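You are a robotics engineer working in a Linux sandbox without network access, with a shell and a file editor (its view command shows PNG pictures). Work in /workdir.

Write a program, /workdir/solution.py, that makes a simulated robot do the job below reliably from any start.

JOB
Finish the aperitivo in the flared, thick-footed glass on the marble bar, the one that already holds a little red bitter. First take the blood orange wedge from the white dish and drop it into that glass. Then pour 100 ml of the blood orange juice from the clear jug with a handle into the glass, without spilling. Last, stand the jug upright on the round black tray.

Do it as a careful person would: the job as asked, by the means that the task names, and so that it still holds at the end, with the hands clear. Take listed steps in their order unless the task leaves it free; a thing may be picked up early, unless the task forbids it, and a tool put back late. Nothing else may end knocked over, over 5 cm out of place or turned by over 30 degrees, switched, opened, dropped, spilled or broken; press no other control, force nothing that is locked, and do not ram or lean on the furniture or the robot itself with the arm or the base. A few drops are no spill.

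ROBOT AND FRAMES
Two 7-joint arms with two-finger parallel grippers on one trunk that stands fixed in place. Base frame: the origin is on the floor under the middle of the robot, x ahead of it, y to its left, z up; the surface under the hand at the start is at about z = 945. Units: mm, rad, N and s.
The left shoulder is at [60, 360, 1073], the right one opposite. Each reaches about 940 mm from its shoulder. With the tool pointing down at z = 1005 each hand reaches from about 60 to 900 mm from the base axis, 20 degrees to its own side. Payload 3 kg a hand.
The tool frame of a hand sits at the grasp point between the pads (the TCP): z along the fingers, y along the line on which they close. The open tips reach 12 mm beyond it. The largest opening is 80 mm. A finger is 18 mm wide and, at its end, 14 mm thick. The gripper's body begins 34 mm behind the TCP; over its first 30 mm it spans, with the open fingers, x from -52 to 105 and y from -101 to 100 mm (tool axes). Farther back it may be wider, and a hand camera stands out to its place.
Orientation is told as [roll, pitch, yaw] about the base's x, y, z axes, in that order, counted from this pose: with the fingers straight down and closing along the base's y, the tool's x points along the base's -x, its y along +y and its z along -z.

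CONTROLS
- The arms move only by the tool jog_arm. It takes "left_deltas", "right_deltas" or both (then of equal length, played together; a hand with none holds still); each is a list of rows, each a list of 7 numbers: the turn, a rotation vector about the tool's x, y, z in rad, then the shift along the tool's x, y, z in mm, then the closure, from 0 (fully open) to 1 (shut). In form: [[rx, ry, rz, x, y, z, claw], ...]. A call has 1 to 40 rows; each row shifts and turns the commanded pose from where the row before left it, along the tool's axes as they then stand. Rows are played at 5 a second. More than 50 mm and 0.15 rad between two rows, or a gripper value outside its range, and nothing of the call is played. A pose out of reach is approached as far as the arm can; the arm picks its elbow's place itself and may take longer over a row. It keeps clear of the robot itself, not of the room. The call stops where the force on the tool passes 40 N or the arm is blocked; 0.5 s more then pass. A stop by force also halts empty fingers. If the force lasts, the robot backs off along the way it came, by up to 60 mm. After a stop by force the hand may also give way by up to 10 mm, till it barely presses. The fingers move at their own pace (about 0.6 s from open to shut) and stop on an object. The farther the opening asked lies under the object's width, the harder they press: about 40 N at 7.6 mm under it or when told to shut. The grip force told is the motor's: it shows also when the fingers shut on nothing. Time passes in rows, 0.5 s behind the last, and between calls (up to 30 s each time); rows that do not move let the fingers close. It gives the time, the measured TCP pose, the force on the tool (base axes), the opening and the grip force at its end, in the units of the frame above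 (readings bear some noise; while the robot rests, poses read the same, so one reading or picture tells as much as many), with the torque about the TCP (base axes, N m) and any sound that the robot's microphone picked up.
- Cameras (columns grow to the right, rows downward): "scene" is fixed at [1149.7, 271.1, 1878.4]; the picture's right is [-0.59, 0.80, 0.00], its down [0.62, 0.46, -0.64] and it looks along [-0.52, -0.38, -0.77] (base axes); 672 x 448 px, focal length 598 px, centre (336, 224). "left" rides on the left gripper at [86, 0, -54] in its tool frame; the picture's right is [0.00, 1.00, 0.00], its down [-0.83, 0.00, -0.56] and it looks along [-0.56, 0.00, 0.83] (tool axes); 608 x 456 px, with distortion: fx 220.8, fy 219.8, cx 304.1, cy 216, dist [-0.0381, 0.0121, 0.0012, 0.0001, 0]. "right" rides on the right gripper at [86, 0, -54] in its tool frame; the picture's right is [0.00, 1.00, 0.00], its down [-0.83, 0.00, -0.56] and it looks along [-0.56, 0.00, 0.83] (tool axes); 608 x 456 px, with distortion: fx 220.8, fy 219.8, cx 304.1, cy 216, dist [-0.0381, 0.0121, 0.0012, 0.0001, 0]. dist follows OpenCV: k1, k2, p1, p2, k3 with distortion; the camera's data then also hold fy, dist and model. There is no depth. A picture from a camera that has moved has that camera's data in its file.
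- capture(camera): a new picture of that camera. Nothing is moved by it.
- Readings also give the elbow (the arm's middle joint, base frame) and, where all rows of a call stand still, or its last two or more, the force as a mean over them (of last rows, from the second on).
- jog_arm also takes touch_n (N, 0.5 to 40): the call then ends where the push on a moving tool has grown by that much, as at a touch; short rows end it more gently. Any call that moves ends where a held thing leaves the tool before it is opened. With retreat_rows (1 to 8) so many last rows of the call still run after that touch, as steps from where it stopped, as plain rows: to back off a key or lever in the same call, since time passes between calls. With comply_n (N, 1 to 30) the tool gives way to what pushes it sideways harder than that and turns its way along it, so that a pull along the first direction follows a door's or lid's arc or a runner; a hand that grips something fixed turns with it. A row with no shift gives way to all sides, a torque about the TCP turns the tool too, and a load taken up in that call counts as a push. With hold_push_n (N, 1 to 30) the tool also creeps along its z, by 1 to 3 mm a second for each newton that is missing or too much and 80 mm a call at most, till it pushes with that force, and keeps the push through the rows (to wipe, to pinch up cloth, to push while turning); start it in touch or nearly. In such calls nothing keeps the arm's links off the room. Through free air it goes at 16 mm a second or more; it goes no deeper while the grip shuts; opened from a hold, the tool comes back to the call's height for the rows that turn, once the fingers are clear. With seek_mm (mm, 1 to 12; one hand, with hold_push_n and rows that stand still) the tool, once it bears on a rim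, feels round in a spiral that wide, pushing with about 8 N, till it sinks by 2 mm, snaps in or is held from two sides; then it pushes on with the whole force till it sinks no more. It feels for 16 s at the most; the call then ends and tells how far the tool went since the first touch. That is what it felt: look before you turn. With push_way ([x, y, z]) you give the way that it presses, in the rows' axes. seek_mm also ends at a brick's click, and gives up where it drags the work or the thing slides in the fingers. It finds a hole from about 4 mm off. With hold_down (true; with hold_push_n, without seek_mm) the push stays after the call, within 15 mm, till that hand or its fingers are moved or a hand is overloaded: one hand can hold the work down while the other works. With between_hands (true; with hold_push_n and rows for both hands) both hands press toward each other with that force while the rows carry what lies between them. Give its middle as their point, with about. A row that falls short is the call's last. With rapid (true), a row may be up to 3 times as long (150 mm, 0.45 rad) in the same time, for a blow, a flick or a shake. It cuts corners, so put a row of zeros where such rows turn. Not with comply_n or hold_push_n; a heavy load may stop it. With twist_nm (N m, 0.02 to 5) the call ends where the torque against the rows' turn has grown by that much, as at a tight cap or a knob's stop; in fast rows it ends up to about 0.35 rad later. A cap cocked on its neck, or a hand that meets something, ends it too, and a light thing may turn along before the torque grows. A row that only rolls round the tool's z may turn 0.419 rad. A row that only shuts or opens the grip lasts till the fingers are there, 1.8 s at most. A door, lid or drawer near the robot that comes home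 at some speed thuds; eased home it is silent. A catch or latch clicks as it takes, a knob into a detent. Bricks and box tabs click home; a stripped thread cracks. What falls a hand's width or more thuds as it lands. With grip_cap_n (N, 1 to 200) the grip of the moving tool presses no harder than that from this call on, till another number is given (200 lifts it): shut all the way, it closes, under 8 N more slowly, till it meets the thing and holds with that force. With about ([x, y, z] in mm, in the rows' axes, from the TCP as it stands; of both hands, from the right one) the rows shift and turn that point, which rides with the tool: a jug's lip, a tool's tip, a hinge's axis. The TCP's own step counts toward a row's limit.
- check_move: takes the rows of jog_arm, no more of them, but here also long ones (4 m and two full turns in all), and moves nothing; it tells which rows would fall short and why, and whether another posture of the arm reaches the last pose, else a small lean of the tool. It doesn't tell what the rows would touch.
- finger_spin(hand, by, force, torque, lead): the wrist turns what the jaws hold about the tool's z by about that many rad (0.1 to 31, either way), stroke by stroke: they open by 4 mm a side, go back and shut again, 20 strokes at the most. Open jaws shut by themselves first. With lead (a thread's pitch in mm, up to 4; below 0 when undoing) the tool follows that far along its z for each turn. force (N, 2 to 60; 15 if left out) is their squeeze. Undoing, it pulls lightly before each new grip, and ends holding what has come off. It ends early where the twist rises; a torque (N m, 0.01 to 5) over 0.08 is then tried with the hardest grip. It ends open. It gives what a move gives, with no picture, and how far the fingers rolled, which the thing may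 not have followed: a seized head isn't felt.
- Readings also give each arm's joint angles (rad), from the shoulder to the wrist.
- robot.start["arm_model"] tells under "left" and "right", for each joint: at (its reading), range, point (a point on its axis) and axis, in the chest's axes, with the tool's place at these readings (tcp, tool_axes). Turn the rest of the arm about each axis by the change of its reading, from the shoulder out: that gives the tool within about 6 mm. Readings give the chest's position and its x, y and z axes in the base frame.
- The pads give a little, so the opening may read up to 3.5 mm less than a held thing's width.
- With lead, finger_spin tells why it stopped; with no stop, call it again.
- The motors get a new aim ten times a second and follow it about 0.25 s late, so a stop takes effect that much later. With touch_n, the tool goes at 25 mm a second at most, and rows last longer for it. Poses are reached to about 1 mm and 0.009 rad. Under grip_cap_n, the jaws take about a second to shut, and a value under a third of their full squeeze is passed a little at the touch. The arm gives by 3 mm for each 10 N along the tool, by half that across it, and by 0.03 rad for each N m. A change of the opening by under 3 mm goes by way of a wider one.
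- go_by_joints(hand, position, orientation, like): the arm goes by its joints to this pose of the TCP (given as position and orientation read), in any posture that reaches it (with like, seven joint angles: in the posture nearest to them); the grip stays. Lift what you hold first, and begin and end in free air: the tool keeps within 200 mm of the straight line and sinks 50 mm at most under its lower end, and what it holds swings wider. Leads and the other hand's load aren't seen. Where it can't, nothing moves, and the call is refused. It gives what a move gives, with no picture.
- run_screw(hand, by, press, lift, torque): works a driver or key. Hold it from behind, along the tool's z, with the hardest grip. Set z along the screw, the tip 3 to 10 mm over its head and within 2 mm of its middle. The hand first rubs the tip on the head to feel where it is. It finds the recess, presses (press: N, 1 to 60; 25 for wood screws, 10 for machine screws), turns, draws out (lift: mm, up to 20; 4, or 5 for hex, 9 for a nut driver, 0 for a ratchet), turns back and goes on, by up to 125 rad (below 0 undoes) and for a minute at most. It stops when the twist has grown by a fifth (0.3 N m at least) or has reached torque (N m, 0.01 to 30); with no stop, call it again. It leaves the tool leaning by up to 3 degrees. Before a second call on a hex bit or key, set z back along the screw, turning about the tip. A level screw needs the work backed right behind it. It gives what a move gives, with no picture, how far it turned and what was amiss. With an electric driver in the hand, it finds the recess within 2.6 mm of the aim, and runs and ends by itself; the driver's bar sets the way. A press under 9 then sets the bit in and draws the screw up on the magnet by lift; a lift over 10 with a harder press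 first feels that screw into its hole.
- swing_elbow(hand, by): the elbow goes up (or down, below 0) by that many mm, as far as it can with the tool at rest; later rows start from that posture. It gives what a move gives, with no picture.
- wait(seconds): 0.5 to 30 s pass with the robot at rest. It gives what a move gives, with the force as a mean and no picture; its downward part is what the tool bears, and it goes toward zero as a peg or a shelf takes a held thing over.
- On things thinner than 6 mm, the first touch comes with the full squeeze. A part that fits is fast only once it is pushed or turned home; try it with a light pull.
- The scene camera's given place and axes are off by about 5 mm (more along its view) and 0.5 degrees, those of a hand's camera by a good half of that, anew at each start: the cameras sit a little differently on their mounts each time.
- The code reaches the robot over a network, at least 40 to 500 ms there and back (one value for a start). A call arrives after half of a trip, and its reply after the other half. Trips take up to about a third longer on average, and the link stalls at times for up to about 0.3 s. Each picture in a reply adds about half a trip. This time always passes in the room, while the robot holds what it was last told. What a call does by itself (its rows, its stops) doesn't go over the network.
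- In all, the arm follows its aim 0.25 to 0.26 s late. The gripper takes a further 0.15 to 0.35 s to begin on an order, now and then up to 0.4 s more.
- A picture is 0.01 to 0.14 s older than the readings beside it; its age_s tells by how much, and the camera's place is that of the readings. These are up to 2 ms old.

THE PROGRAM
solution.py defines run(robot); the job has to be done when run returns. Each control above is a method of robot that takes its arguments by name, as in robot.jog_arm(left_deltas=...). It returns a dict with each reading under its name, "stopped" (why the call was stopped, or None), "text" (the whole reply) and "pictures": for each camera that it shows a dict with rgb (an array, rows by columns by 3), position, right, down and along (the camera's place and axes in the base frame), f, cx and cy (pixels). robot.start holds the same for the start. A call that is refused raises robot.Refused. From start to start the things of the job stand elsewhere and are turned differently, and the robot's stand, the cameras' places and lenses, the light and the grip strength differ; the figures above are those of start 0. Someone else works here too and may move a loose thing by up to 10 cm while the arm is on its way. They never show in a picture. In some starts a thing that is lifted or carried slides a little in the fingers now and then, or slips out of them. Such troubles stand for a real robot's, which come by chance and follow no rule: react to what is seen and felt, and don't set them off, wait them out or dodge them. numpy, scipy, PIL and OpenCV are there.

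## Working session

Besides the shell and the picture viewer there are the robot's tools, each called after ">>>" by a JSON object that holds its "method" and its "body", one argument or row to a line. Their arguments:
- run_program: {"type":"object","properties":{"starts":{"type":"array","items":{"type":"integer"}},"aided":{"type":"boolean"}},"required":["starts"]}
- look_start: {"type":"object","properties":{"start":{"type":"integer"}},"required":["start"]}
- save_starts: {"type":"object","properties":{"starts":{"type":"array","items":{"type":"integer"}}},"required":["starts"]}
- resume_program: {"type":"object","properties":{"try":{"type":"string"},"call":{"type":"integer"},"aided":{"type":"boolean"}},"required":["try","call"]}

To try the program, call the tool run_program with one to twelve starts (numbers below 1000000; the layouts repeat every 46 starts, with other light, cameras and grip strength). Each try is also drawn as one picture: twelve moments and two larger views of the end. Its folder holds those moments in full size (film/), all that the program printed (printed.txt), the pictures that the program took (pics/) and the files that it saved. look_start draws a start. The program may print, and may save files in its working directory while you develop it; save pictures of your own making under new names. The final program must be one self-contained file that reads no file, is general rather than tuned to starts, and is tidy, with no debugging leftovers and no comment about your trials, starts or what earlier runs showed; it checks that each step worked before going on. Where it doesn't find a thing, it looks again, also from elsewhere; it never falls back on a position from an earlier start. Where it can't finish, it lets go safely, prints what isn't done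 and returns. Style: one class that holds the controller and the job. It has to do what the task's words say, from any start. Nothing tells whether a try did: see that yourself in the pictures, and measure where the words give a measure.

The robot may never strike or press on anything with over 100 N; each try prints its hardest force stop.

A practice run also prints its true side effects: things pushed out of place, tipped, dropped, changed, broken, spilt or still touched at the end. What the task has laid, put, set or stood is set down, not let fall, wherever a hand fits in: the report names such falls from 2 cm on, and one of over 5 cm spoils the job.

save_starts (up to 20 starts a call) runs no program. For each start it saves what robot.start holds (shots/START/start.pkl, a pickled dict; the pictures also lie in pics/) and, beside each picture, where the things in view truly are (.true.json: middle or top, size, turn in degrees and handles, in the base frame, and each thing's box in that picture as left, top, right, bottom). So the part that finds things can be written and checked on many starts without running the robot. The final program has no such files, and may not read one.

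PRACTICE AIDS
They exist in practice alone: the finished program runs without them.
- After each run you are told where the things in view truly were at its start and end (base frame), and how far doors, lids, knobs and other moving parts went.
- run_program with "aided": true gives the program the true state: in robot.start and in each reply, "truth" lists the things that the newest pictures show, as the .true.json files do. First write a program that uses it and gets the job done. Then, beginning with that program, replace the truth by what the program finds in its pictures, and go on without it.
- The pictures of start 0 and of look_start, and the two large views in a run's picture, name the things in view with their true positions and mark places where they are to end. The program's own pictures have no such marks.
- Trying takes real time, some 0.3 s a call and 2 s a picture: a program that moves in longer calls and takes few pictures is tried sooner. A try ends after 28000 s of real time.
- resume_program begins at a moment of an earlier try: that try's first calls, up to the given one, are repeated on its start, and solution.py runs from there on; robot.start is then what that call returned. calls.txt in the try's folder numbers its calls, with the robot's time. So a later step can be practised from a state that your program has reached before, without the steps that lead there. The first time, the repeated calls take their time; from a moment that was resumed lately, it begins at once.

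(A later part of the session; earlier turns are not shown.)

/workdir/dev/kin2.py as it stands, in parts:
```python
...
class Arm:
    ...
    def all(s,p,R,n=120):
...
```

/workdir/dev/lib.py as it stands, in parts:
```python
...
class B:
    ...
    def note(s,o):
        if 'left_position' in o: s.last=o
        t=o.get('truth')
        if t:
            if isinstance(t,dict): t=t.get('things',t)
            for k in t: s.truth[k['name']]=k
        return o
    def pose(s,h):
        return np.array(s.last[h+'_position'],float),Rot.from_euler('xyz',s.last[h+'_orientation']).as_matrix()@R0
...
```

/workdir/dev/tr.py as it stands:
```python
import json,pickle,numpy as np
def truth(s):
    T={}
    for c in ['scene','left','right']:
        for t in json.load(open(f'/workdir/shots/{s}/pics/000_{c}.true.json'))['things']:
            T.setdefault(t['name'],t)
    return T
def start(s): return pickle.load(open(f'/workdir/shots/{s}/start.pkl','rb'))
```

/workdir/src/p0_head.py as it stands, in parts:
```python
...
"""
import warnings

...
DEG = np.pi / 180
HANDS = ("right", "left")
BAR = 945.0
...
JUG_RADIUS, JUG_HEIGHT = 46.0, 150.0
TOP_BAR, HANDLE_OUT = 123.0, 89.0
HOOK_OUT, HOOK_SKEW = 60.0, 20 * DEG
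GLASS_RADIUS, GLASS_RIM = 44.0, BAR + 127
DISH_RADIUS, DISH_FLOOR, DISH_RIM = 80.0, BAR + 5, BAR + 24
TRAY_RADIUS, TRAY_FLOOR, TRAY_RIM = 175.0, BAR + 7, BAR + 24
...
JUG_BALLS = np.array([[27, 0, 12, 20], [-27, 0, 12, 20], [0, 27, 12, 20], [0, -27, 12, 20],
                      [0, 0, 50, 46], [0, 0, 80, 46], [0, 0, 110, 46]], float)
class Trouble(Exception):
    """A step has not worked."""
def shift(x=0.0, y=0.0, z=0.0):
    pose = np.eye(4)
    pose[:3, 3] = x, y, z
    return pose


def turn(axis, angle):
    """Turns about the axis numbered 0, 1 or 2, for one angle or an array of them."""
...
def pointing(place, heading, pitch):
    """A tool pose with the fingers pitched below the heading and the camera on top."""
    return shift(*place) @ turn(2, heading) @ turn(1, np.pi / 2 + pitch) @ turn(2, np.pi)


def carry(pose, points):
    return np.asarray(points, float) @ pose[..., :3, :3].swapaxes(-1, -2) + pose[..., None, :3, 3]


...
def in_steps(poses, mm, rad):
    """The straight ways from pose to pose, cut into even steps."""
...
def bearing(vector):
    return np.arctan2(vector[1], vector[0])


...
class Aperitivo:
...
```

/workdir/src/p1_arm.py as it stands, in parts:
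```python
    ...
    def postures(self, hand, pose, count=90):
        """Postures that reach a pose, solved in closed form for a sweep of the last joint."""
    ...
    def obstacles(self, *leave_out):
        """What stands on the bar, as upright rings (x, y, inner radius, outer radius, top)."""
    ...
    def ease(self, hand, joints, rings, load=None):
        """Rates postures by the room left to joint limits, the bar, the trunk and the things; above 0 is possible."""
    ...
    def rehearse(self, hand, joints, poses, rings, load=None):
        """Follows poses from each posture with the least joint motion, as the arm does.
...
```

```bash
cd /workdir/src; cat > p2_plan.py <<'E'
    # ------------------------------------------------------------------ planning

    def entries(self, hand, pose, rings, most=16):
        """A spread of roomy postures for a pose that the arm can swing into, with their ratings."""
        joints = self.postures(hand, pose)
        if not len(joints):
            return joints, np.zeros(0)
        rating = self.ease(hand, joints, rings)
        order = [k for k in np.argsort(-rating) if rating[k] > 0.1]
        chosen = []
        for k in order:
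            if len(chosen) < most and all(np.abs(joints[k] - joints[j]).max() > 0.15 for j in chosen):
                chosen.append(k)
        joints, rating = joints[chosen], rating[chosen]
        for part in np.linspace(0.15, 0.9, 6):
            midway = self.joints(hand) * (1 - part) + joints * part
            rating = np.minimum(rating, self.ease(hand, midway, rings) + 0.2)
        return joints, rating - 0.01 * np.abs(joints - self.joints(hand)).max(1, initial=0)

    @staticmethod
    def hook(side):
        """The tool's pose in the jug's frame: level, from one side, with the jaws above and below the top bar."""
        level = pointing((-HOOK_OUT, 0, TOP_BAR), -side * (np.pi / 2 - HOOK_SKEW), 0)
        return level @ turn(2, side * np.pi / 2)

    @staticmethod
    def way_in(held):
        """From high above to the hold on the handle; the finger goes through the middle of the loop."""
        before = held @ shift(6, 0, -55)
        return [shift(z=150) @ before, before, held @ shift(6), held]

    @staticmethod
    def way_up(jug):
        """Jug poses from standing to carried. It is carried tipped a little, which eases the grip."""
        pivot = shift(-HOOK_OUT, 0, TOP_BAR)
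        return [jug, shift(z=45) @ jug, shift(z=90) @ jug @ pivot @ turn(1, 25 * DEG) @ np.linalg.inv(pivot)]

    def tipped(self, heading, tilt):
        """The jug's pose at a tilt, with the lip opposite the handle drawing in over the glass."""
        knots = np.array([25, 45, 55, 75]) * DEG
        back, up = np.interp(tilt, knots, [75, 25, 12, 12]), np.interp(tilt, knots, [55, 48, 35, 27])
        return (shift(*self.glass[:2], GLASS_RIM + up) @ turn(2, heading) @ shift(-back) @ turn(1, tilt)
                @ shift(-JUG_RADIUS, 0, -JUG_HEIGHT))

    @staticmethod
    def jug_load(grip):
        return np.c_[carry(np.linalg.inv(grip), JUG_BALLS[:, :3]), JUG_BALLS[:, 3] - 10]

    def plan_pour(self, hand, joints, start, grip):
        """For each heading of the pour: (heading, postures beside the glass, ratings)."""
        rings, load = self.obstacles("jug"), self.jug_load(grip)
        side = -np.sign(grip[1, 2])
        plans = []
        for swing in (45, 60, 30, 75):
            heading = bearing(self.glass[:2] - self.shoulder[hand][:2]) + side * swing * DEG
            tilts = [self.tipped(heading, tilt * DEG) @ grip for tilt in (25, 45, 55, 72)]
            ready, rating = self.rehearse(hand, joints, [start, tilts[0]], rings, load)
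            if rating.max() > 0:
                plans.append((heading, ready, np.minimum(rating, self.rehearse(hand, ready, tilts, rings, load)[1])))
        return plans

    def plan_landing(self, hand, joints, start, grip, places):
        """The best (rating, jug pose) for standing the jug at one of the places, and each posture's best rating."""
        rings, load = self.obstacles("jug"), self.jug_load(grip)
        side = -np.sign(grip[1, 2])
        best, ratings = (0, None), np.zeros(len(joints))
        for place, handicap in places:
            for swing in (30, 0, 60, -30, 120, 150):
                jug = shift(*place) @ turn(2, bearing(place - self.shoulder[hand]) + side * swing * DEG)
                down = [pose @ grip for pose in self.way_up(jug)[::-1]]
                there, rating = self.rehearse(hand, joints, [start, *down[:2]], rings, load)
                if rating.max() > handicap:
                    out = self.rehearse(hand, there, [down[1], *self.way_in(down[2])[::-1]], rings)[1]
                    rating = np.minimum(rating, out) - handicap
                    ratings = np.maximum(ratings, rating)
                    if rating.max() > best[0]:
                        best = rating.max(), jug
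                if ratings.min() > 0.45 or best[0] > 0.6:
                    return best, ratings
            if best[0] > 0.35:
                break
        return best, ratings

    def tray_places(self, hand):
        inward = self.shoulder[hand][:2] - self.tray[:2]
        inward /= np.linalg.norm(inward)
        return [(np.r_[self.tray[:2] + inward * off, TRAY_FLOOR], abs(off) / 1000) for off in (0, 35, -35, 70)]

    def plan_hook(self, hand, side, jug, pour):
        """Rates taking the jug with this hand from this side for what is left to do: (rating, posture)."""
        grip = self.hook(side)
        way = self.way_in(jug @ grip)
        rings = self.obstacles("jug")
        entries, rating = self.entries(hand, way[0], self.obstacles())
        if not len(entries):
            return 0, None
        joints, reached = self.rehearse(hand, entries, way, rings)
        up = [pose @ grip for pose in self.way_up(jug)]
        joints, lifted = self.rehearse(hand, joints, up[:2], rings)
        joints, raised = self.rehearse(hand, joints, up[1:], rings, self.jug_load(grip))
        rating = np.minimum.reduce([rating, reached, lifted, raised])
        keep = rating > 0.1
        if not keep.any():
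            return 0, None
        entries, joints, rating, start = entries[keep], joints[keep], rating[keep], up[-1]
        if pour:
            plans = self.plan_pour(hand, joints, start, grip)
            if not plans:
                return 0, None
            heading, joints, poured = max(plans, key=lambda plan: np.minimum(plan[2], rating).max())
            rating, start = np.minimum(rating, poured), self.tipped(heading, 25 * DEG) @ grip
            if rating.max() <= 0:
                return 0, None
        landed = self.plan_landing(hand, joints, start, grip, self.tray_places(hand))[1]
        rating = np.minimum(rating, np.maximum(landed, 0.12 if pour else 0))
        return rating.max(), entries[rating.argmax()]

    @staticmethod
    def way_round(jug, angle, flip):
        """Tool poses that pinch the top bar from above and turn the jug where it stands."""
        pinch = shift(-70, 0, TOP_BAR + 4) @ turn(2, flip * np.pi) @ turn(1, np.pi)
        arc = [jug @ turn(2, part) @ pinch for part in np.linspace(0, angle, int(abs(angle) / 0.1) + 2)]
        return [shift(z=150) @ arc[0], *arc, shift(z=150) @ arc[-1]]

    def plan_turn(self, angle):
        """The best (rating, hand, posture, tool poses) for turning the jug by an angle."""
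        best = (0, None, None, None)
        rings = self.obstacles("jug")
        for hand in HANDS:
            for flip in (0, 1):
                way = self.way_round(self.jug, angle, flip)
                entries, rating = self.entries(hand, way[0], self.obstacles(), most=6)
                if len(entries):
                    rating = np.minimum(rating, self.rehearse(hand, entries, way, rings)[1])
                    if rating.max() > best[0]:
                        best = rating.max(), hand, entries[rating.argmax()], way
        return best

    def plan_jug(self, pour):
        """Chooses how to take the jug, turned first if its handle points an awkward way.

        Returns (hand, side, posture, plan of the turn or None)."""
        best = (0, None)
        for size in np.arange(0, 181, 30) * DEG:
            for angle in sorted({size, -size}):
                turning = self.plan_turn(angle) if size else None
                if turning and turning[0] <= best[0]:
                    continue
                for hand in HANDS:
                    for side in (1, -1):
                        rating, posture = self.plan_hook(hand, side, self.jug @ turn(2, angle), pour)
                        if turning:
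                            rating = min(rating, turning[0], 0.7 * rating)
                        if rating > best[0]:
                            best = rating, (hand, side, posture, turning)
            if best[0] > 0.28:
                break
        if best[1] is None:
            raise Trouble("no arm can take the jug where it stands")
        self.note("plan", best[0], best[1][:3], size)
        return best[1]

E
cat > ../dev/t_plan.py <<'E'
import sys,time
src=''.join(open('/workdir/src/'+f).read() for f in('p0_head.py','p1_arm.py','p2_plan.py'))
exec(src)
from tr import *
np.set_printoptions(precision=2,suppress=True,linewidth=200)
class Rb: pass
def mk(s):
    r=Rb();r.start=start(s);a=Aperitivo(r);t=truth(s);j=t['juice jug']
    a.jug=shift(*j['centre'][:2],BAR)@turn(2,j['yaw']*DEG)@shift(24.5)
    a.glass=np.array(t['rocks glass']['centre']);a.tray=np.array(t['round tray']['centre']);a.dish=np.array(t['blood orange wedge']['centre'])-[17,0,0]
    a.note=lambda *x:print(*x,end=' ')
    return a
if __name__=='__main__':
  for s in range(int(sys.argv[1]),46,2):
    a=mk(s);t0=time.time();print(s,end=' ')
    try:
        p=a.plan_jug(True);print('turn',p[3] and p[3][:2],end=' ')
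    except Trouble as e: print(e,end=' ')
    print('%.1fs'%(time.time()-t0),flush=True)
E
cd ../dev; export OMP_NUM_THREADS=1; (python t_plan.py 0 > o0.txt &  python t_plan.py 1 > o1.txt; wait); cat o0.txt o1.txt | sort -n
```

```text
0 plan 0.5267969067944855 ('right', 1, array([ 1.5 ,  0.33, -0.62,  1.75, -1.2 ,  1.89,  0.47])) 0.0 turn None 3.4s
1 plan 0.5379668231669958 ('right', -1, array([-0.78,  0.44,  1.27,  1.91,  1.11,  1.57, -0.43])) 0.0 turn None 1.6s
2 plan 0.32722355102272543 ('left', -1, array([ 0.4 ,  0.28,  0.65,  1.81, -1.47,  2.09,  0.53])) 1.0471975511965976 turn (np.float64(0.8006621073711226), 'left') 7.7s
3 no arm can take the jug where it stands 0.1s
4 plan 0.285430932408513 ('right', -1, array([ 0.15,  0.86,  1.19,  1.44, -2.34,  1.72, -2.94])) 0.0 turn None 1.2s
5 plan 0.32514083585744913 ('left', 1, array([-0.39,  0.43,  1.42,  1.99, -1.92,  1.83, -2.68])) 0.0 turn None 0.9s
6 plan 0.325179860367102 ('right', -1, array([ 0.29,  0.31,  0.65,  1.79, -1.76,  1.62, -2.68])) 0.0 turn None 1.3s
7 no arm can take the jug where it stands 0.1s
8 plan 0.29066494837024504 ('right', 1, array([-1.58,  0.32,  2.21,  2.27, -2.42,  0.79,  0.73])) 0.0 turn None 1.7s
9 plan 0.32514657820738335 ('left', 1, array([-0.87,  0.48,  1.87,  2.23, -1.81,  2.08, -2.62])) 0.0 turn None 1.1s
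10 plan 0.4787875336082605 ('left', 1, array([-1.11,  0.55,  1.59,  2.04,  1.28,  0.93, -0.5 ])) 0.0 turn None 3.2s
11 plan 0.3718977490977903 ('right', 1, array([ 0.63,  0.29,  0.3 ,  1.75, -1.78,  1.34,  0.47])) 0.0 turn None 2.1s
12 plan 0.3425761638786847 ('right', -1, array([-0.5 ,  0.68,  1.09,  1.57,  0.9 ,  1.72, -0.3 ])) 0.0 turn None 1.6s
13 plan 0.3322789730347806 ('right', 1, array([ 0.96,  0.4 ,  0.14,  1.54, -1.07,  2.52,  0.66])) 0.5235987755982988 turn (np.float64(0.8964892172072941), 'left') 2.3s
14 plan 0.33375713947967905 ('left', 1, array([ 0.31, -0.37,  0.27,  2.47,  2.01,  1.07, -0.62])) 0.5235987755982988 turn (np.float64(0.8899318961494865), 'left') 3.8s
15 plan 0.14084501923612702 ('right', 1, array([ 1.36,  0.13, -0.83,  1.9 , -2.6 ,  0.45,  1.18])) 3.141592653589793 turn None 2.0s
16 plan 0.26368869703148495 ('right', 1, array([ 1.61, -0.52, -0.72,  2.51, -2.15,  1.22,  0.53])) 3.141592653589793 turn (np.float64(0.7572720982754606), 'right') 24.5s
17 plan 0.34041452040771986 ('left', 1, array([-0.45,  0.92,  1.16,  1.32,  0.67,  2.  , -0.17])) 0.5235987755982988 turn (np.float64(0.8794931839828829), 'left') 4.1s
18 plan 0.3251367320331028 ('right', -1, array([ 1.03,  0.81, -0.09,  0.94, -1.22,  2.58, -2.81])) 0.0 turn None 1.6s
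19 no arm can take the jug where it stands 0.1s
20 plan 0.3795118745071842 ('left', 1, array([ 0.01,  0.5 , -0.14,  1.44,  1.39,  2.15, -0.43])) 0.5235987755982988 turn (np.float64(0.8709465471244029), 'left') 3.7s
21 plan 0.35959850440581775 ('left', -1, array([ 1.05, -0.35, -0.45,  2.42, -2.16,  0.96,  0.66])) 1.0471975511965976 turn (np.float64(0.560303014994726), 'left') 5.8s
22 plan 0.4080579213582447 ('right', 1, array([ 1.04, -0.13, -0.57,  2.19, -2.29,  0.75,  0.79])) 0.0 turn None 1.5s
23 plan 0.5117711266696012 ('right', 1, array([ 1.  ,  0.31, -0.02,  1.7 , -1.24,  2.17,  0.53])) 0.0 turn None 3.2s
24 plan 0.4976215848657489 ('left', -1, array([ 1.42,  0.31, -0.6 ,  1.77, -1.25,  1.82,  0.47])) 0.0 turn None 2.8s
25 plan 0.21891996848950301 ('right', 1, array([-0.55, -0.43,  1.49,  2.12, -1.01,  1.73,  0.47])) 3.141592653589793 turn (np.float64(0.6939263801283952), 'right') 14.8s
26 plan 0.4009830134826378 ('left', 1, array([-0.38,  0.92,  1.04,  1.19,  0.71,  2.13, -0.17])) 0.5235987755982988 turn (np.float64(0.866448697327294), 'right') 3.5s
27 plan 0.36564808860111647 ('right', 1, array([ 0.76,  0.09,  0.31,  1.99, -1.26,  2.11,  0.6 ])) 2.0943951023931953 turn (np.float64(0.7471130081922084), 'right') 11.0s
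28 plan 0.364351785331158 ('right', -1, array([ 1.4 , -0.52, -0.6 ,  2.46,  2.28,  0.48, -1.07])) 0.0 turn None 4.6s
29 no arm can take the jug where it stands 0.1s
30 plan 0.38589679000921034 ('right', 1, array([ 0.68,  0.16,  0.3 ,  1.9 , -1.99,  0.97,  0.6 ])) 1.0471975511965976 turn (np.float64(0.8358354365778747), 'left') 4.2s
31 plan 0.44138056696535843 ('left', 1, array([-1.5 ,  0.6 ,  1.83,  2.23,  1.08,  1.23, -0.43])) 0.0 turn None 0.9s
32 plan 0.40906397974204745 ('left', 1, array([-0.46,  0.42,  0.59,  1.63,  1.17,  1.91, -0.43])) 2.0943951023931953 turn (np.float64(0.40906397974204745), 'left') 10.8s
33 plan 0.6191107607427734 ('left', 1, array([-0.25,  0.14,  0.54,  1.94,  1.76,  1.11, -0.56])) 0.0 turn None 3.3s
34 plan 0.33923434281079734 ('right', -1, array([ 1.09, -0.59, -0.84,  2.38,  2.36,  0.37, -1.27])) 0.0 turn None 3.2s
35 plan 0.40793053230546467 ('left', -1, array([ 1.04,  0.53,  0.22,  1.34, -1.01,  2.71,  0.73])) 0.0 turn None 2.1s
36 plan 0.19437687948212634 ('left', 1, array([ 0.5 , -0.64, -0.56,  2.64,  1.34,  1.31, -0.5 ])) 3.141592653589793 turn (np.float64(0.41401238645087246), 'left') 16.7s
37 plan 0.2642128835129162 ('left', 1, array([ 1.21, -0.69, -0.73,  2.55,  1.76,  0.59, -0.75])) 3.141592653589793 turn (np.float64(0.7339241698944877), 'left') 23.3s
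38 plan 0.4775366446603695 ('left', 1, array([-0.29,  0.4 ,  0.65,  1.68,  1.21,  1.79, -0.43])) 0.5235987755982988 turn (np.float64(0.8811645838244304), 'left') 7.5s
39 plan 0.19437076074994386 ('left', -1, array([ 1.02,  0.47,  0.17,  1.48, -1.35,  2.23,  0.47])) 3.141592653589793 turn (np.float64(0.8361839943077156), 'right') 13.0s
40 plan 0.3578222508010262 ('right', -1, array([ 1.28, -0.39, -1.33,  2.2 ,  1.02,  1.78, -0.5 ])) 0.0 turn None 1.1s
41 plan 0.3071780107781376 ('right', -1, array([-0.21,  0.59,  1.11,  1.68, -1.93,  2.06, -2.75])) 0.0 turn None 1.7s
42 plan 0.5488619832581018 ('right', 1, array([ 0.13, -0.2 ,  0.65,  2.27, -1.7 ,  1.16,  0.6 ])) 0.0 turn None 2.8s
43 plan 0.23189199358179077 ('left', 1, array([ 0.9 , -0.56, -0.37,  2.57,  2.05,  0.66, -0.82])) 3.141592653589793 turn (np.float64(0.7109028769081934), 'right') 23.3s
44 plan 0.4617152970463006 ('right', -1, array([-1.38,  0.58,  1.56,  2.03,  1.14,  1.11, -0.43])) 0.0 turn None 1.2s
45 plan 0.4306043865901376 ('left', 1, array([-0.62,  0.46,  0.81,  1.66,  1.04,  1.97, -0.43])) 1.0471975511965976 turn (np.float64(0.8716300126740811), 'left') 4.8s
```

```bash
cd /workdir/dev; cat > t2.py <<'E'
from t_plan import *
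a=mk(int(sys.argv[1]));a.dish=np.array([600,400,0.])
print(a.glass,a.tray)
for xy in[(480,0),(580,0),(680,0),(560,-130),(560,130)]:
  print(xy)
  for hand in HANDS:
    for side in(1,-1):
        r=[]
        for sw in range(-60,181,20):
            a.jug=shift(*xy,BAR)@turn(2,bearing(np.array(xy)-a.shoulder[hand][:2])+side*sw*DEG)
            r.append(a.plan_hook(hand,side,a.jug,True)[0])
        print('  ',hand,side,np.array(r),flush=True)
E
export OMP_NUM_THREADS=1; (python t2.py 0 > o0.txt &  python t2.py 36 > o1.txt; wait); cat o0.txt o1.txt
```

```text
[ 888.   21. 1014.] [ 603. -436.  957.]
(480, 0)
   right 1 [0.11 0.43 0.   0.   0.   0.   0.   0.   0.   0.   0.05 0.01 0.  ]
   right -1 [0.28 0.54 0.54 0.54 0.36 0.23 0.   0.   0.   0.   0.13 0.33 0.31]
   left 1 [0.26 0.27 0.27 0.22 0.22 0.2  0.   0.   0.   0.   0.12 0.12 0.12]
   left -1 [0.11 0.25 0.   0.   0.   0.   0.   0.   0.   0.   0.   0.   0.  ]
(580, 0)
   right 1 [0.   0.29 0.52 0.46 0.51 0.45 0.   0.   0.   0.   0.   0.05 0.  ]
   right -1 [0.   0.53 0.54 0.48 0.52 0.44 0.   0.17 0.33 0.33 0.33 0.33 0.  ]
   left 1 [0.   0.27 0.27 0.27 0.25 0.25 0.   0.12 0.12 0.12 0.12 0.12 0.  ]
   left -1 [0.   0.17 0.17 0.19 0.23 0.26 0.   0.   0.   0.   0.   0.04 0.  ]
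(680, 0)
   right 1 [0.   0.   0.5  0.52 0.51 0.49 0.   0.   0.   0.   0.   0.   0.  ]
   right -1 [0.   0.   0.53 0.54 0.52 0.51 0.   0.14 0.33 0.33 0.33 0.   0.  ]
   left 1 [0.   0.   0.28 0.28 0.28 0.27 0.   0.12 0.12 0.12 0.12 0.   0.  ]
   left -1 [0.   0.   0.25 0.25 0.24 0.27 0.   0.   0.   0.   0.   0.   0.  ]
(560, -130)
   right 1 [0.23 0.52 0.54 0.51 0.34 0.22 0.   0.   0.   0.   0.   0.   0.  ]
   right -1 [0.25 0.   0.   0.   0.34 0.23 0.   0.21 0.33 0.   0.29 0.33 0.33]
   left 1 [0.   0.   0.27 0.28 0.28 0.27 0.   0.12 0.12 0.12 0.12 0.   0.  ]
   left -1 [0.   0.   0.23 0.27 0.26 0.27 0.   0.   0.   0.   0.   0.   0.  ]
(560, 130)
   right 1 [0.   0.   0.45 0.33 0.32 0.47 0.   0.   0.   0.   0.   0.   0.  ]
   right -1 [0.   0.   0.54 0.54 0.53 0.51 0.   0.17 0.3  0.33 0.33 0.   0.  ]
   left 1 [0.27 0.26 0.27 0.22 0.23 0.21 0.   0.12 0.12 0.12 0.12 0.12 0.12]
   left -1 [0.2  0.25 0.24 0.26 0.25 0.22 0.   0.   0.   0.   0.   0.   0.  ]
[ 938.   71. 1014.] [ 652. -363.  957.]
(480, 0)
   right 1 [0 0 0 0 0 0 0 0 0 0 0 0 0]
   right -1 [0 0 0 0 0 0 0 0 0 0 0 0 0]
   left 1 [0.28 0.28 0.28 0.28 0.28 0.23 0.   0.   0.   0.   0.12 0.12 0.12]
   left -1 [0.12 0.28 0.   0.   0.   0.   0.   0.   0.   0.   0.   0.   0.  ]
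(580, 0)
   right 1 [0 0 0 0 0 0 0 0 0 0 0 0 0]
   right -1 [0 0 0 0 0 0 0 0 0 0 0 0 0]
   left 1 [0.   0.28 0.28 0.28 0.28 0.28 0.   0.12 0.12 0.12 0.12 0.12 0.  ]
   left -1 [0.   0.18 0.28 0.2  0.28 0.28 0.   0.   0.   0.   0.   0.12 0.  ]
(680, 0)
   right 1 [0 0 0 0 0 0 0 0 0 0 0 0 0]
   right -1 [0 0 0 0 0 0 0 0 0 0 0 0 0]
   left 1 [0.   0.   0.28 0.28 0.28 0.28 0.   0.12 0.12 0.12 0.12 0.   0.  ]
   left -1 [0.   0.   0.28 0.28 0.25 0.28 0.   0.   0.   0.   0.07 0.   0.  ]
(560, -130)
   right 1 [0 0 0 0 0 0 0 0 0 0 0 0 0]
   right -1 [0 0 0 0 0 0 0 0 0 0 0 0 0]
   left 1 [0.   0.   0.28 0.28 0.28 0.28 0.   0.12 0.12 0.12 0.12 0.   0.  ]
   left -1 [0.   0.   0.24 0.28 0.28 0.28 0.   0.   0.   0.   0.08 0.   0.  ]
(560, 130)
   right 1 [0 0 0 0 0 0 0 0 0 0 0 0 0]
   right -1 [0 0 0 0 0 0 0 0 0 0 0 0 0]
   left 1 [0.28 0.28 0.27 0.28 0.28 0.23 0.   0.12 0.12 0.   0.12 0.12 0.12]
   left -1 [0.23 0.28 0.28 0.28 0.26 0.21 0.   0.   0.   0.   0.   0.   0.  ]
```

```bash
cd /workdir/src; python - <<'E'
s=open('p2_plan.py').read()
i=s.index('    @staticmethod\n    def way_round')
s=s[:i]+'''    def way_round(self, hand, goal, azimuth, flip):
        """Tool poses that pinch the jug's rim from above and carry the jug, just clear of the bar, to a goal pose."""
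        pinch = turn(2, azimuth) @ shift(JUG_RADIUS - 2, 0, JUG_HEIGHT - 11) @ turn(2, flip * np.pi / 2) @ turn(1, np.pi)
        jugs = [self.jug, *in_steps([shift(z=12) @ self.jug, shift(z=12) @ goal], 20, 0.2), goal]
        jugs.insert(1, shift(z=12) @ self.jug)
        tools = [jug @ pinch for jug in jugs]
        return [self.aloft(hand, tools[0]), shift(z=45) @ tools[0], *tools,
                shift(z=45) @ tools[-1], self.aloft(hand, tools[-1])]

    def aloft(self, hand, pose):
        """A pose well above the one given, drawn in toward the shoulder where the reach is short."""
        inward = self.shoulder[hand][:2] - pose[:2, 3]
        far = np.linalg.norm(inward)
        return shift(*inward * max(0, far - 620) / far, 140) @ pose

    def plan_shift(self, goal):
        """The best (rating, hand, posture, tool poses) for taking the jug to a goal pose by its rim."""
        best = (0, None, None, None)
        rings = self.obstacles("jug")
        for jug in in_steps([self.jug, goal], 20, 0.2):
            for spot, radius in ((jug[:2, 3], JUG_RADIUS), (carry(jug, [[-HANDLE_OUT, 0, 0]])[0, :2], 6)):
                for x, y, _, outer, top in rings:
                    before = np.hypot(*(self.jug[:2, 3] - (x, y))) - outer - JUG_RADIUS
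                    if (top > DISH_RIM or radius > 6) and np.hypot(*(spot - (x, y))) - outer - radius < min(15, before - 1):
                        return best
        for hand in HANDS:
            for azimuth in np.array([20, 80, -40, 140, -140]) * DEG:
                for flip in (1, -1):
                    way = self.way_round(hand, goal, azimuth, flip)
                    entries, rating = self.entries(hand, way[0], self.obstacles(), most=4)
                    if len(entries):
                        rating = np.minimum(rating, self.rehearse(hand, entries, way, rings)[1])
                        if rating.max() > best[0]:
                            best = rating.max(), hand, entries[rating.argmax()], way
                    if best[0] > 0.5:
                        return best
        return best

    def plan_jug(self, pour):
        """Chooses how to take the jug, shifted first if it stands awkwardly.

        Returns (hand, side, posture, plan of the shift or None)."""
        best = (0, None)
        for hand in HANDS:
            for side in (1, -1):
                rating, posture = self.plan_hook(hand, side, self.jug, pour)
                if rating > best[0]:
                    best = rating, (hand, side, posture, None)
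        here = self.jug[:2, 3]
        for place in (here, here + ((560, 0) - here) * 0.5, (520, here[1])):
            for hand in HANDS:
                for side in (1, -1):
                    if best[0] > 0.35:
                        break
                    goal = shift(*place, BAR) @ turn(2, bearing(place - self.shoulder[hand][:2]) + side * 10 * DEG)
                    rating, posture = self.plan_hook(hand, side, goal, pour)
                    if 0.8 * rating > best[0]:
                        shifting = self.plan_shift(goal)
                        if min(0.8 * rating, shifting[0]) > best[0]:
                            best = min(0.8 * rating, shifting[0]), (hand, side, posture, shifting)
        if best[1] is None:
            raise Trouble("no arm can take the jug where it stands")
        self.note("plan", round(best[0], 2), best[1][:2], best[1][3] and best[1][3][:2])
        return best[1]

    def plan_drop(self, hand, joints, start):
        """The best (rating, tool poses) for bringing the wedge, end on, over the glass, and each posture's best rating."""
        best, ratings = (0, None), np.zeros(len(joints))
        outward = bearing(self.glass[:2] - self.shoulder[hand][:2])
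        for pitch in (35 * DEG, 25 * DEG):
            for swing in (0, 15 * DEG, -15 * DEG):
                short = 4 * np.array([np.cos(outward), np.sin(outward)])
                over = pointing((*self.glass[:2] - short, GLASS_RIM + 22), outward + swing, pitch)
                way = [shift(z=25) @ over @ shift(z=-90), shift(z=25) @ over, over]
                rating = self.rehearse(hand, joints, [start, *way], self.obstacles())[1]
                ratings = np.maximum(ratings, rating)
                if rating.max() > best[0]:
                    best = rating.max(), way
        return best, ratings

    def plan_wedge(self, wedge):
        """Chooses (hand, posture, tool pose) for taking the wedge across its width."""
        best = (0, None)
        for hand in HANDS[::-1]:
            for flip in (0, np.pi):
                pinch = wedge @ turn(2, flip) @ turn(1, np.pi)
                above = self.aloft(hand, shift(z=100) @ pinch)
                entries, rating = self.entries(hand, above, self.obstacles(), most=8)
                if len(entries):
                    joints, down = self.rehearse(hand, entries, [above, shift(z=100) @ pinch, pinch, above],
                                                 self.obstacles("dish"))
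                    rating = np.minimum.reduce([rating, down, self.plan_drop(hand, joints, above)[1]])
                    if rating.max() > best[0]:
                        best = rating.max(), (hand, entries[rating.argmax()], flip)
            if best[0] > 0.15:
                break
        if best[1] is None:
            raise Trouble("no arm can bring the wedge to the glass")
        self.note("wedge plan", round(best[0], 2), best[1])
        return best[1]

'''
s=s.replace("np.maximum(landed, 0.12 if pour else 0))","np.where(landed > 0.12, landed + 0.2, 0.12 if pour else 0))")
s=s.replace('''        jugs = [self.jug, *in_steps([shift(z=12) @ self.jug, shift(z=12) @ goal], 20, 0.2), goal]
        jugs.insert(1, shift(z=12) @ self.jug)
''','''        raised = shift(z=12) @ self.jug
        jugs = [self.jug, raised, *in_steps([raised, shift(z=12) @ goal], 20, 0.2), goal]
''')
open('p2_plan.py','w').write(s)
E
cd ../dev; python - <<'E'
s=open('t_plan.py').read()
s=s.replace("p=a.plan_jug(True);print('turn',p[3] and p[3][:2],end=' ')","w=truth(s)['blood orange wedge'];a.plan_wedge(shift(*w['centre'][:2],DISH_FLOOR+13.5)@turn(2,w['yaw']*DEG));p=a.plan_jug(True)")
open('t_plan.py','w').write(s)
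E
export OMP_NUM_THREADS=1; (python t_plan.py 0 > o0.txt &  python t_plan.py 1 > o1.txt; wait); cat o0.txt o1.txt | sort -n | sed 's/np.float64//;s/array//'
```

```text
0 wedge plan 0.5 ('left', ([ 0.2 ,  0.19,  0.04,  1.48, -0.01,  1.47, -1.33]), 0) plan 0.53 ('right', 1) None 3.3s
1 wedge plan 0.5 ('left', ([-0.11,  0.04,  0.29,  1.68, -0.01,  1.42, -1.4 ]), 0) plan 0.54 ('right', -1) None 1.5s
2 wedge plan 0.34 ('left', ([-0.55,  0.22,  0.66,  1.49, -0.14,  1.47, -1.46]), 0) plan 0.44 ('left', 1) ((0.5125412010310477), 'right') 2.4s
3 wedge plan 0.47 ('left', ([ 1.  ,  0.23, -0.63,  1.48,  0.14,  1.48, -1.2 ]), 0) plan 0.53 ('right', 1) ((0.6920250994816093), 'right') 1.9s
4 wedge plan 0.48 ('left', ([-0.54, -0.49,  0.62,  2.12,  0.28,  1.44, -1.59]), 0) plan 0.37 ('right', 1) ((0.42405127835722944), 'left') 3.3s
5 wedge plan 0.2 ('left', ([-1.37,  0.25,  1.58,  1.7 , -0.25,  1.45, -1.33]), 0) plan 0.41 ('right', 1) ((0.5855770073210513), 'right') 2.4s
6 wedge plan 0.5 ('left', ([ 0.26,  0.19, -0.02,  1.48,  0.  ,  1.47, -1.33]), 0) plan 0.48 ('right', -1) None 1.9s
7 wedge plan 0.5 ('left', ([-0.13, -0.09,  0.37,  1.83,  0.03,  1.4 , -1.33]), 0) plan 0.47 ('right', 1) ((0.502654231351386), 'right') 1.6s
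8 wedge plan 0.49 ('left', ([-0.55, -0.53,  0.71,  2.11,  0.34,  1.46, -1.53]), 0) plan 0.41 ('right', 1) ((0.6659115874474704), 'right') 3.2s
9 wedge plan 0.5 ('left', ([-0.24,  0.03,  0.09,  1.69, -0.  ,  1.42, -1.72]), 0) plan 0.38 ('right', -1) ((0.7053220450103832), 'left') 3.3s
10 wedge plan 0.5 ('left', ([-0.25, -0.4 ,  0.49,  2.09,  0.19,  1.41, -1.4 ]), 0) plan 0.48 ('left', 1) None 3.3s
11 wedge plan 0.24 ('left', ([-1.38,  0.07,  1.42,  1.71, -0.07,  1.42, -1.53]), 0) plan 0.47 ('right', 1) None 2.4s
12 wedge plan 0.5 ('left', ([-1.13,  0.08,  1.3 ,  1.7 , -0.08,  1.42, -1.4 ]), 0) plan 0.54 ('right', -1) None 1.8s
13 wedge plan 0.5 ('left', ([-0.15,  0.24,  0.71,  1.48, -0.16,  1.48, -1.01]), 0) plan 0.32 ('right', -1) ((0.8840626341281586), 'right') 4.3s
14 wedge plan 0.5 ('left', ([-0.33, -0.2 ,  0.66,  1.9 ,  0.12,  1.4 , -1.27]), 0) plan 0.42 ('left', 1) ((0.9276954464646932), 'right') 2.5s
15 wedge plan 0.0 ('left', ([-1.02,  0.15,  1.3 ,  1.67, -0.15,  1.43, -1.27]), 0) plan 0.41 ('right', 1) ((0.5569173265930232), 'left') 3.5s
16 wedge plan 0.46 ('left', ([ 0.16, -0.07,  0.21,  1.81,  0.01,  1.4 , -1.2 ]), 0) plan 0.43 ('right', 1) ((0.6119872966292131), 'right') 2.3s
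17 wedge plan 0.5 ('left', ([-0.38,  0.02,  0.48,  1.7 , -0.01,  1.42, -1.46]), 0) plan 0.36 ('right', -1) ((0.8857012207415806), 'right') 3.0s
18 wedge plan 0.5 ('left', ([-0.13, -0.21,  0.39,  1.94,  0.08,  1.39, -1.33]), 0) plan 0.35 ('right', -1) None 1.8s
19 wedge plan 0.19 ('left', ([-1.46,  0.14,  1.42,  1.69, -0.14,  1.43, -1.59]), 0) plan 0.38 ('right', 1) ((0.5059874381245684), 'left') 1.9s
20 wedge plan 0.5 ('left', ([-0.56, -0.48,  0.63,  2.11,  0.28,  1.43, -1.59]), 0) plan 0.54 ('right', 1) ((0.7995758494656136), 'left') 2.0s
21 wedge plan 0.5 ('left', ([-1.4 ,  0.3 ,  1.6 ,  1.7 , -0.3 ,  1.46, -1.33]), 0) plan 0.38 ('right', 1) ((0.7906074673152743), 'left') 2.1s
22 wedge plan 0.47 ('left', ([ 0.89, -0.12, -0.47,  1.85, -0.06,  1.4 , -1.14]), 0) plan 0.44 ('right', 1) None 1.8s
23 wedge plan 0.5 ('left', ([ 0.37,  0.15, -0.  ,  1.54,  0.  ,  1.45, -1.2 ]), 0) plan 0.51 ('right', 1) None 3.4s
24 no arm can bring the wedge to the glass 0.6s
25 wedge plan 0.5 ('left', ([-0.26,  0.12,  0.81,  1.62, -0.09,  1.44, -1.01]), 0) no arm can take the jug where it stands 4.2s
26 wedge plan 0.5 ('left', ([ 1.32, -0.57, -0.76,  2.11, -0.38,  1.47, -0.88]), 0) plan 0.42 ('right', -1) ((0.9126167632798696), 'right') 1.8s
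27 wedge plan 0.5 ('left', ([-0.06,  0.12,  0.61,  1.6 , -0.07,  1.44, -1.01]), 0) plan 0.35 ('right', -1) ((0.8946083050771585), 'right') 2.8s
28 wedge plan 0.5 ('left', ([ 0.15,  0.19,  0.09,  1.48, -0.02,  1.47, -1.33]), 0) plan 0.56 ('left', -1) None 4.0s
29 wedge plan 0.5 ('left', ([-0.14, -0.1 ,  0.39,  1.83,  0.04,  1.4 , -1.33]), 0) plan 0.41 ('right', 1) ((0.5572789298509679), 'right') 1.8s
30 wedge plan 0.5 ('left', ([ 1.22,  0.06, -1.29,  1.71,  0.05,  1.42, -1.65]), 0) plan 0.42 ('right', 1) ((0.7854876756689904), 'left') 2.5s
31 wedge plan 0.5 ('left', ([-0.97,  0.07,  1.14,  1.69, -0.06,  1.42, -1.4 ]), 0) plan 0.62 ('left', 1) None 1.3s
32 wedge plan 0.5 ('left', ([-1.42,  0.08,  1.45,  1.71, -0.08,  1.42, -1.53]), 0) plan 0.42 ('right', 1) ((0.6649045443309789), 'right') 1.8s
33 wedge plan 0.5 ('left', ([ 0.36,  0.02, -0.25,  1.7 ,  0.01,  1.42, -1.46]), 0) plan 0.67 ('left', 1) None 3.7s
34 wedge plan 0.5 ('left', ([ 0.39,  0.2 ,  0.17,  1.48, -0.03,  1.47, -1.01]), 0) plan 0.42 ('right', 1) ((0.8761570246010812), 'right') 4.4s
35 wedge plan 0.5 ('left', ([ 0.26,  0.03, -0.09,  1.7 ,  0.  ,  1.42, -1.4 ]), 0) plan 0.41 ('left', -1) None 2.3s
36 wedge plan 0.35 ('left', ([-0.39,  0.2 ,  0.37,  1.49, -0.07,  1.47, -1.59]), 0) plan 0.3 ('left', 1) ((0.8615215327343575), 'right') 5.2s
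37 wedge plan 0.5 ('left', ([-0.22,  0.16,  0.52,  1.55, -0.08,  1.45, -1.27]), 0) plan 0.41 ('right', -1) ((0.7469467465326234), 'right') 3.1s
38 wedge plan 0.5 ('left', ([-0.65, -0.14,  0.85,  1.84,  0.11,  1.4 , -1.4 ]), 0) plan 0.44 ('left', 1) ((0.9125668528235722), 'right') 4.8s
39 wedge plan 0.46 ('left', ([ 0.96,  0.27, -0.85,  1.47,  0.21,  1.49, -1.46]), 0) plan 0.31 ('left', -1) ((0.8809710158483116), 'right') 6.2s
40 wedge plan 0.46 ('left', ([ 0.6 , -0.18, -0.17,  1.93, -0.03,  1.39, -1.14]), 0) plan 0.36 ('right', -1) None 1.5s
41 wedge plan 0.47 ('left', ([ 1.06,  0.22, -0.56,  1.48,  0.12,  1.47, -1.07]), 0) plan 0.42 ('right', 1) ((0.9109014567257216), 'right') 3.2s
42 wedge plan 0.5 ('left', ([-0.96, -0.04,  1.34,  1.74,  0.04,  1.41, -1.2 ]), 0) plan 0.7 ('right', -1) None 3.3s
43 wedge plan 0.5 ('left', ([-0.22,  0.16,  0.52,  1.55, -0.08,  1.45, -1.27]), 0) plan 0.41 ('right', -1) ((0.7376129013697454), 'right') 3.3s
44 wedge plan 0.5 ('left', ([ 0.2 ,  0.2 ,  0.36,  1.48, -0.07,  1.47, -1.01]), 0) plan 0.52 ('right', -1) None 1.8s
45 wedge plan 0.5 ('left', ([ 1.3 , -0.62, -0.81,  2.11, -0.44,  1.5 , -0.95]), 0) plan 0.37 ('right', -1) ((0.9100292483681498), 'right') 8.9s
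```

```bash
cd /workdir/src; python - <<'E'
s=open('p2_plan.py').read()
i=s.index('    def plan_shift')
s=s[:i]+'''    def way_is_free(self, goal):
        """Whether the jug and its handle pass the other things on the way to a goal pose."""
        jugs = np.array([self.jug, *in_steps([self.jug, goal], 20, 0.2)])
        spots = carry(jugs, [[0, 0, 0], [-HANDLE_OUT, 0, 0]])
        for x, y, _, outer, top in self.obstacles("jug"):
            room = np.hypot(spots[..., 0] - x, spots[..., 1] - y) - outer - [JUG_RADIUS, 6]
            room = room.min(1) if top > DISH_RIM else room[:, 0]
            if room.min() < min(15, room[0] - 1):
                return False
        return True

    def plan_shift(self, goal):
        """The best (rating, hand, posture, tool poses) for taking the jug to a goal pose by its rim."""
        best = (0, None, None, None)
        rings = self.obstacles("jug")
        for hand in HANDS:
            for azimuth in np.array([20, 80, -40, 140, -140]) * DEG:
                for flip in (1, -1):
                    way = self.way_round(hand, goal, azimuth, flip)
                    entries, rating = self.entries(hand, way[0], self.obstacles(), most=4)
                    if len(entries):
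                        rating = np.minimum(rating, self.rehearse(hand, entries, way, rings)[1])
                        if rating.max() > best[0]:
                            best = rating.max(), hand, entries[rating.argmax()], way
                    if best[0] > 0.5:
                        return best
        return best

    def plan_jug(self, pour):
        """Chooses how to take the jug, shifted first if it stands awkwardly.

        Returns (hand, side, posture, plan of the shift or None)."""
        best = (0, None)
        for hand in HANDS:
            for side in (1, -1):
                rating, posture = self.plan_hook(hand, side, self.jug, pour)
                if rating > best[0]:
                    best = rating, (hand, side, posture, None)
        here = self.jug[:2, 3]
        places = [here + (x, y) for x in (0, -70, 70, -140, 140) for y in (0, -60, 60, -120, 120)]
        places = sorted((p for p in places if 470 < p[0] < 720), key=lambda p: np.linalg.norm(p - here))
        for tried, place in enumerate(places):
            for hand, side, swing in itertools.product(HANDS, (1, -1), (10 * DEG, -20 * DEG, 35 * DEG)):
                if best[0] > 0.35 - 0.02 * tried:
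                    break
                goal = shift(*place, BAR) @ turn(2, bearing(place - self.shoulder[hand][:2]) + side * swing)
                if self.way_is_free(goal):
                    rating, posture = self.plan_hook(hand, side, goal, pour)
                    if 0.9 * rating > best[0] + 0.03:
                        shifting = self.plan_shift(goal)
                        if min(0.9 * rating, shifting[0]) > best[0]:
                            best = min(0.9 * rating, shifting[0]), (hand, side, posture, shifting)
        if best[1] is None:
            raise Trouble("no arm can take the jug where it stands")
        self.note("plan", round(best[0], 2), best[1][:2], best[1][3] and best[1][3][:2])
        return best[1]

    def way_over_glass(self, hand, pitch, swing):
        """Tool poses that bring the wedge, end on, just over the glass."""
        outward = bearing(self.glass[:2] - self.shoulder[hand][:2])
        short = 4 * np.array([np.cos(outward), np.sin(outward)])
        over = pointing((*self.glass[:2] - short, GLASS_RIM + 22), outward + swing, pitch)
        return [shift(z=70) @ over @ shift(z=-110), shift(z=25) @ over, over]

    def plan_drop(self, hand):
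        """The best (rating, posture, tool poses) for bringing the wedge over the glass."""
        best = (0, None, None)
        for pitch, swing in itertools.product((35 * DEG, 25 * DEG), (0, 15 * DEG, -15 * DEG)):
            way = self.way_over_glass(hand, pitch, swing)
            entries, rating = self.entries(hand, way[0], self.obstacles(), most=8)
            if len(entries):
                rating = np.minimum(rating, self.rehearse(hand, entries, way, self.obstacles())[1])
                if rating.max() > best[0]:
                    best = rating.max(), entries[rating.argmax()], way
        return best

    def plan_wedge(self, wedge):
        """Chooses (hand, posture, tool pose in the wedge's frame) for taking the wedge across its width."""
        best = (0, None)
        for hand in HANDS[::-1]:
            dropped = self.plan_drop(hand)[0]
            for flip in (0, np.pi):
                grip = turn(2, flip) @ turn(1, np.pi)
                way = [self.aloft(hand, shift(z=100) @ wedge @ grip), shift(z=100) @ wedge @ grip, wedge @ grip]
                entries, rating = self.entries(hand, way[0], self.obstacles(), most=8)
                if len(entries):
                    rating = np.minimum(rating, self.rehearse(hand, entries, way, self.obstacles("dish"))[1])
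                    if dropped > 0 and rating.max() + dropped > best[0] and rating.max() > 0:
                        best = rating.max() + dropped, (hand, entries[rating.argmax()], grip)
            if best[0] > 0.5:
                break
        if best[1] is None:
            raise Trouble("no arm can bring the wedge to the glass")
        self.note("wedge plan", round(best[0], 2), round(dropped, 2), best[1][:2])
        return best[1]

'''
open('p2_plan.py','w').write(s)
s=open('p0_head.py').read().replace('import warnings','import itertools\nimport warnings');open('p0_head.py','w').write(s)
E
cd ../dev; export OMP_NUM_THREADS=1; (python t_plan.py 0 > o0.txt &  python t_plan.py 1 > o1.txt; wait); cat o0.txt o1.txt | sort -n | sed 's/np.float64//;s/array//' | cut -c1-190
```

```text
0 wedge plan 1.41 0.5 ('left', ([ 0.94,  0.27, -0.83,  1.48,  0.2 ,  1.48, -1.46])) plan 0.53 ('right', 1) None 3.1s
1 wedge plan 1.39 0.5 ('left', ([-0.11,  0.04,  0.29,  1.68, -0.01,  1.42, -1.4 ])) plan 0.54 ('right', -1) None 1.7s
2 wedge plan 1.25 0.37 ('left', ([-0.8 ,  0.29,  0.97,  1.49, -0.24,  1.49, -1.4 ])) plan 0.49 ('left', 1) ((0.5125412010310477), 'right') 3.4s
3 wedge plan 1.37 0.47 ('left', ([ 0.16,  0.2 ,  0.34,  1.48, -0.07,  1.47, -1.07])) plan 0.5 ('right', 1) ((0.7147143830251643), 'right') 1.6s
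4 wedge plan 1.04 0.5 ('left', ([ 1.51, -0.77, -0.91,  2.09, -0.59,  1.59, -0.82])) plan 0.42 ('right', 1) ((0.42405127835722944), 'left') 4.1s
5 wedge plan 1.08 0.19 ('left', ([ 0.86,  0.02, -0.81,  1.71,  0.02,  1.42, -1.53])) plan 0.46 ('right', 1) ((0.5855770073210513), 'right') 2.2s
6 wedge plan 1.39 0.5 ('left', ([-0.47,  0.27,  0.84,  1.48, -0.2 ,  1.48, -1.2 ])) plan 0.48 ('right', -1) None 1.7s
7 wedge plan 1.34 0.5 ('left', ([-1.32,  0.5 ,  1.87,  1.8 , -0.48,  1.51, -0.95])) plan 0.5 ('right', 1) ((0.502654231351386), 'right') 1.3s
8 wedge plan 1.03 0.5 ('left', ([ 1.55, -0.71, -0.88,  2.09, -0.53,  1.55, -0.75])) plan 0.46 ('right', 1) ((0.6659115874474704), 'right') 3.1s
9 wedge plan 1.39 0.5 ('left', ([-1.52,  0.37,  1.59,  1.68, -0.37,  1.48, -1.46])) plan 0.42 ('right', 1) ((0.7264840389836675), 'left') 4.5s
10 wedge plan 1.07 0.5 ('left', ([ 1.6 , -0.71, -0.93,  2.06, -0.55,  1.56, -0.75])) plan 0.48 ('left', 1) None 3.1s
11 wedge plan 1.1 0.22 ('left', ([-1.45,  0.24,  1.59,  1.71, -0.25,  1.44, -1.4 ])) plan 0.47 ('right', 1) None 2.9s
12 wedge plan 1.39 0.5 ('left', ([-1.64, -0.38,  1.53,  1.68,  0.38,  1.48, -1.72])) plan 0.54 ('right', -1) None 1.6s
13 wedge plan 1.4 0.5 ('left', ([ 0.21,  0.2 ,  0.29,  1.48, -0.06,  1.47, -1.07])) plan 0.4 ('right', -1) ((0.8960654125396306), 'right') 4.4s
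14 wedge plan 1.23 0.5 ('left', ([-0.91, -0.41,  1.1 ,  1.89,  0.37,  1.46, -1.46])) plan 0.47 ('left', 1) ((0.9276954464646932), 'right') 4.4s
15 no arm can bring the wedge to the glass 0.3s
16 wedge plan 1.32 0.46 ('left', ([-1.1 ,  0.63,  1.85,  1.77, -0.6 ,  1.57, -0.75])) plan 0.48 ('right', 1) ((0.6119872966292131), 'right') 2.2s
17 wedge plan 1.39 0.5 ('left', ([-0.38,  0.02,  0.48,  1.7 , -0.01,  1.42, -1.46])) plan 0.4 ('right', -1) ((0.8857012207415806), 'right') 2.8s
18 wedge plan 1.22 0.5 ('left', ([ 1.68, -0.55, -1.09,  1.92, -0.48,  1.51, -0.88])) plan 0.35 ('right', -1) None 1.5s
19 wedge plan 1.06 0.17 ('left', ([ 0.82,  0.05, -0.97,  1.69,  0.04,  1.42, -1.72])) plan 0.43 ('right', 1) ((0.5059874381245684), 'left') 1.7s
20 wedge plan 1.06 0.5 ('left', ([ 1.53, -0.77, -0.93,  2.07, -0.59,  1.59, -0.82])) plan 0.61 ('right', 1) ((0.7995758494656136), 'left') 1.6s
21 wedge plan 1.39 0.5 ('left', ([ 1.45,  0.33, -1.62,  1.7 ,  0.33,  1.47, -1.78])) plan 0.42 ('right', 1) ((0.7906074673152743), 'left') 1.7s
22 wedge plan 1.29 0.47 ('left', ([-1.17,  0.61,  1.91,  1.82, -0.57,  1.55, -0.75])) plan 0.44 ('right', 1) None 1.4s
23 wedge plan 1.4 0.5 ('left', ([-0.17,  0.17,  0.6 ,  1.54, -0.1 ,  1.46, -1.14])) plan 0.51 ('right', 1) None 2.9s
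24 no arm can bring the wedge to the glass 0.3s
25 wedge plan 1.4 0.5 ('left', ([ 0.55,  0.09, -0.06,  1.62,  0.01,  1.44, -1.07])) plan 0.46 ('right', 1) ((0.7920275230748444), 'right') 1.4s
26 wedge plan 1.03 0.5 ('left', ([ 1.55, -0.71, -0.88,  2.09, -0.53,  1.55, -0.75])) plan 0.47 ('right', -1) ((0.9126167632798696), 'right') 2.7s
27 wedge plan 1.4 0.5 ('left', ([ 0.73,  0.1 , -0.24,  1.6 ,  0.02,  1.44, -1.07])) plan 0.65 ('right', 1) ((0.8910417193850514), 'right') 2.2s
28 wedge plan 1.42 0.5 ('left', ([ 0.6 ,  0.21, -0.42,  1.48,  0.09,  1.47, -1.4 ])) plan 0.56 ('left', -1) None 3.9s
29 wedge plan 1.34 0.5 ('left', ([-1.32,  0.5 ,  1.88,  1.81, -0.48,  1.51, -0.95])) plan 0.46 ('right', 1) ((0.5572789298509679), 'right') 1.4s
30 wedge plan 1.39 0.5 ('left', ([-1.47,  0.31,  1.6 ,  1.7 , -0.31,  1.46, -1.4 ])) plan 0.47 ('right', 1) ((0.7854876756689904), 'left') 2.1s
31 wedge plan 1.39 0.5 ('left', ([-1.64, -0.4 ,  1.53,  1.68,  0.4 ,  1.49, -1.72])) plan 0.62 ('left', 1) None 0.9s
32 wedge plan 1.39 0.5 ('left', ([ 0.77,  0.02, -0.79,  1.71,  0.01,  1.42, -1.59])) plan 0.47 ('right', 1) ((0.6649045443309789), 'right') 1.4s
33 wedge plan 1.39 0.5 ('left', ([-1.63, -0.37,  1.53,  1.69,  0.37,  1.48, -1.72])) plan 0.67 ('left', 1) None 3.1s
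34 wedge plan 1.43 0.5 ('left', ([ 0.84,  0.2 , -0.35,  1.48,  0.07,  1.47, -1.07])) plan 0.47 ('right', 1) ((0.8761570246010812), 'right') 3.9s
35 wedge plan 1.39 0.5 ('left', ([-1.58, -0.37,  1.54,  1.68,  0.37,  1.48, -1.65])) plan 0.41 ('left', -1) None 1.9s
36 wedge plan 1.25 0.37 ('left', ([ 0.73,  0.29, -0.94,  1.48,  0.23,  1.49, -1.78])) plan 0.37 ('left', 1) ((0.6528341289847825), 'right') 3.8s
37 wedge plan 1.39 0.5 ('left', ([-0.22,  0.16,  0.52,  1.55, -0.08,  1.45, -1.27])) plan 0.46 ('right', 1) ((0.5886382622864634), 'right') 2.4s
38 wedge plan 1.34 0.5 ('left', ([-1.33,  0.51,  1.88,  1.81, -0.49,  1.51, -0.95])) plan 0.46 ('right', 1) ((0.8747605841737536), 'right') 4.7s
39 wedge plan 1.35 0.46 ('left', ([-0.19,  0.22,  0.5 ,  1.48, -0.1 ,  1.47, -1.27])) plan 0.39 ('left', 1) ((0.8809710158483116), 'right') 3.4s
40 wedge plan 1.17 0.47 ('left', ([-0.54, -0.28,  0.83,  1.92,  0.21,  1.41, -1.33])) plan 0.36 ('right', -1) None 1.5s
41 wedge plan 1.4 0.47 ('left', ([ 0.64,  0.19, -0.08,  1.48,  0.02,  1.47, -1.01])) plan 0.48 ('right', 1) ((0.9109014567257216), 'right') 3.0s
42 wedge plan 1.37 0.5 ('left', ([-1.24, -0.31,  1.46,  1.73,  0.31,  1.45, -1.4 ])) plan 0.7 ('right', -1) None 3.3s
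43 wedge plan 1.39 0.5 ('left', ([-0.57,  0.22,  0.93,  1.54, -0.18,  1.46, -1.2 ])) plan 0.45 ('right', 1) ((0.5789333461472972), 'right') 2.6s
44 wedge plan 1.42 0.5 ('left', ([ 0.65,  0.2 , -0.15,  1.48,  0.03,  1.47, -1.07])) plan 0.52 ('right', -1) None 1.3s
45 wedge plan 1.04 0.5 ('left', ([ 1.51, -0.77, -0.91,  2.09, -0.58,  1.59, -0.82])) plan 0.42 ('right', -1) ((0.8831675267224267), 'right') 6.5s
```

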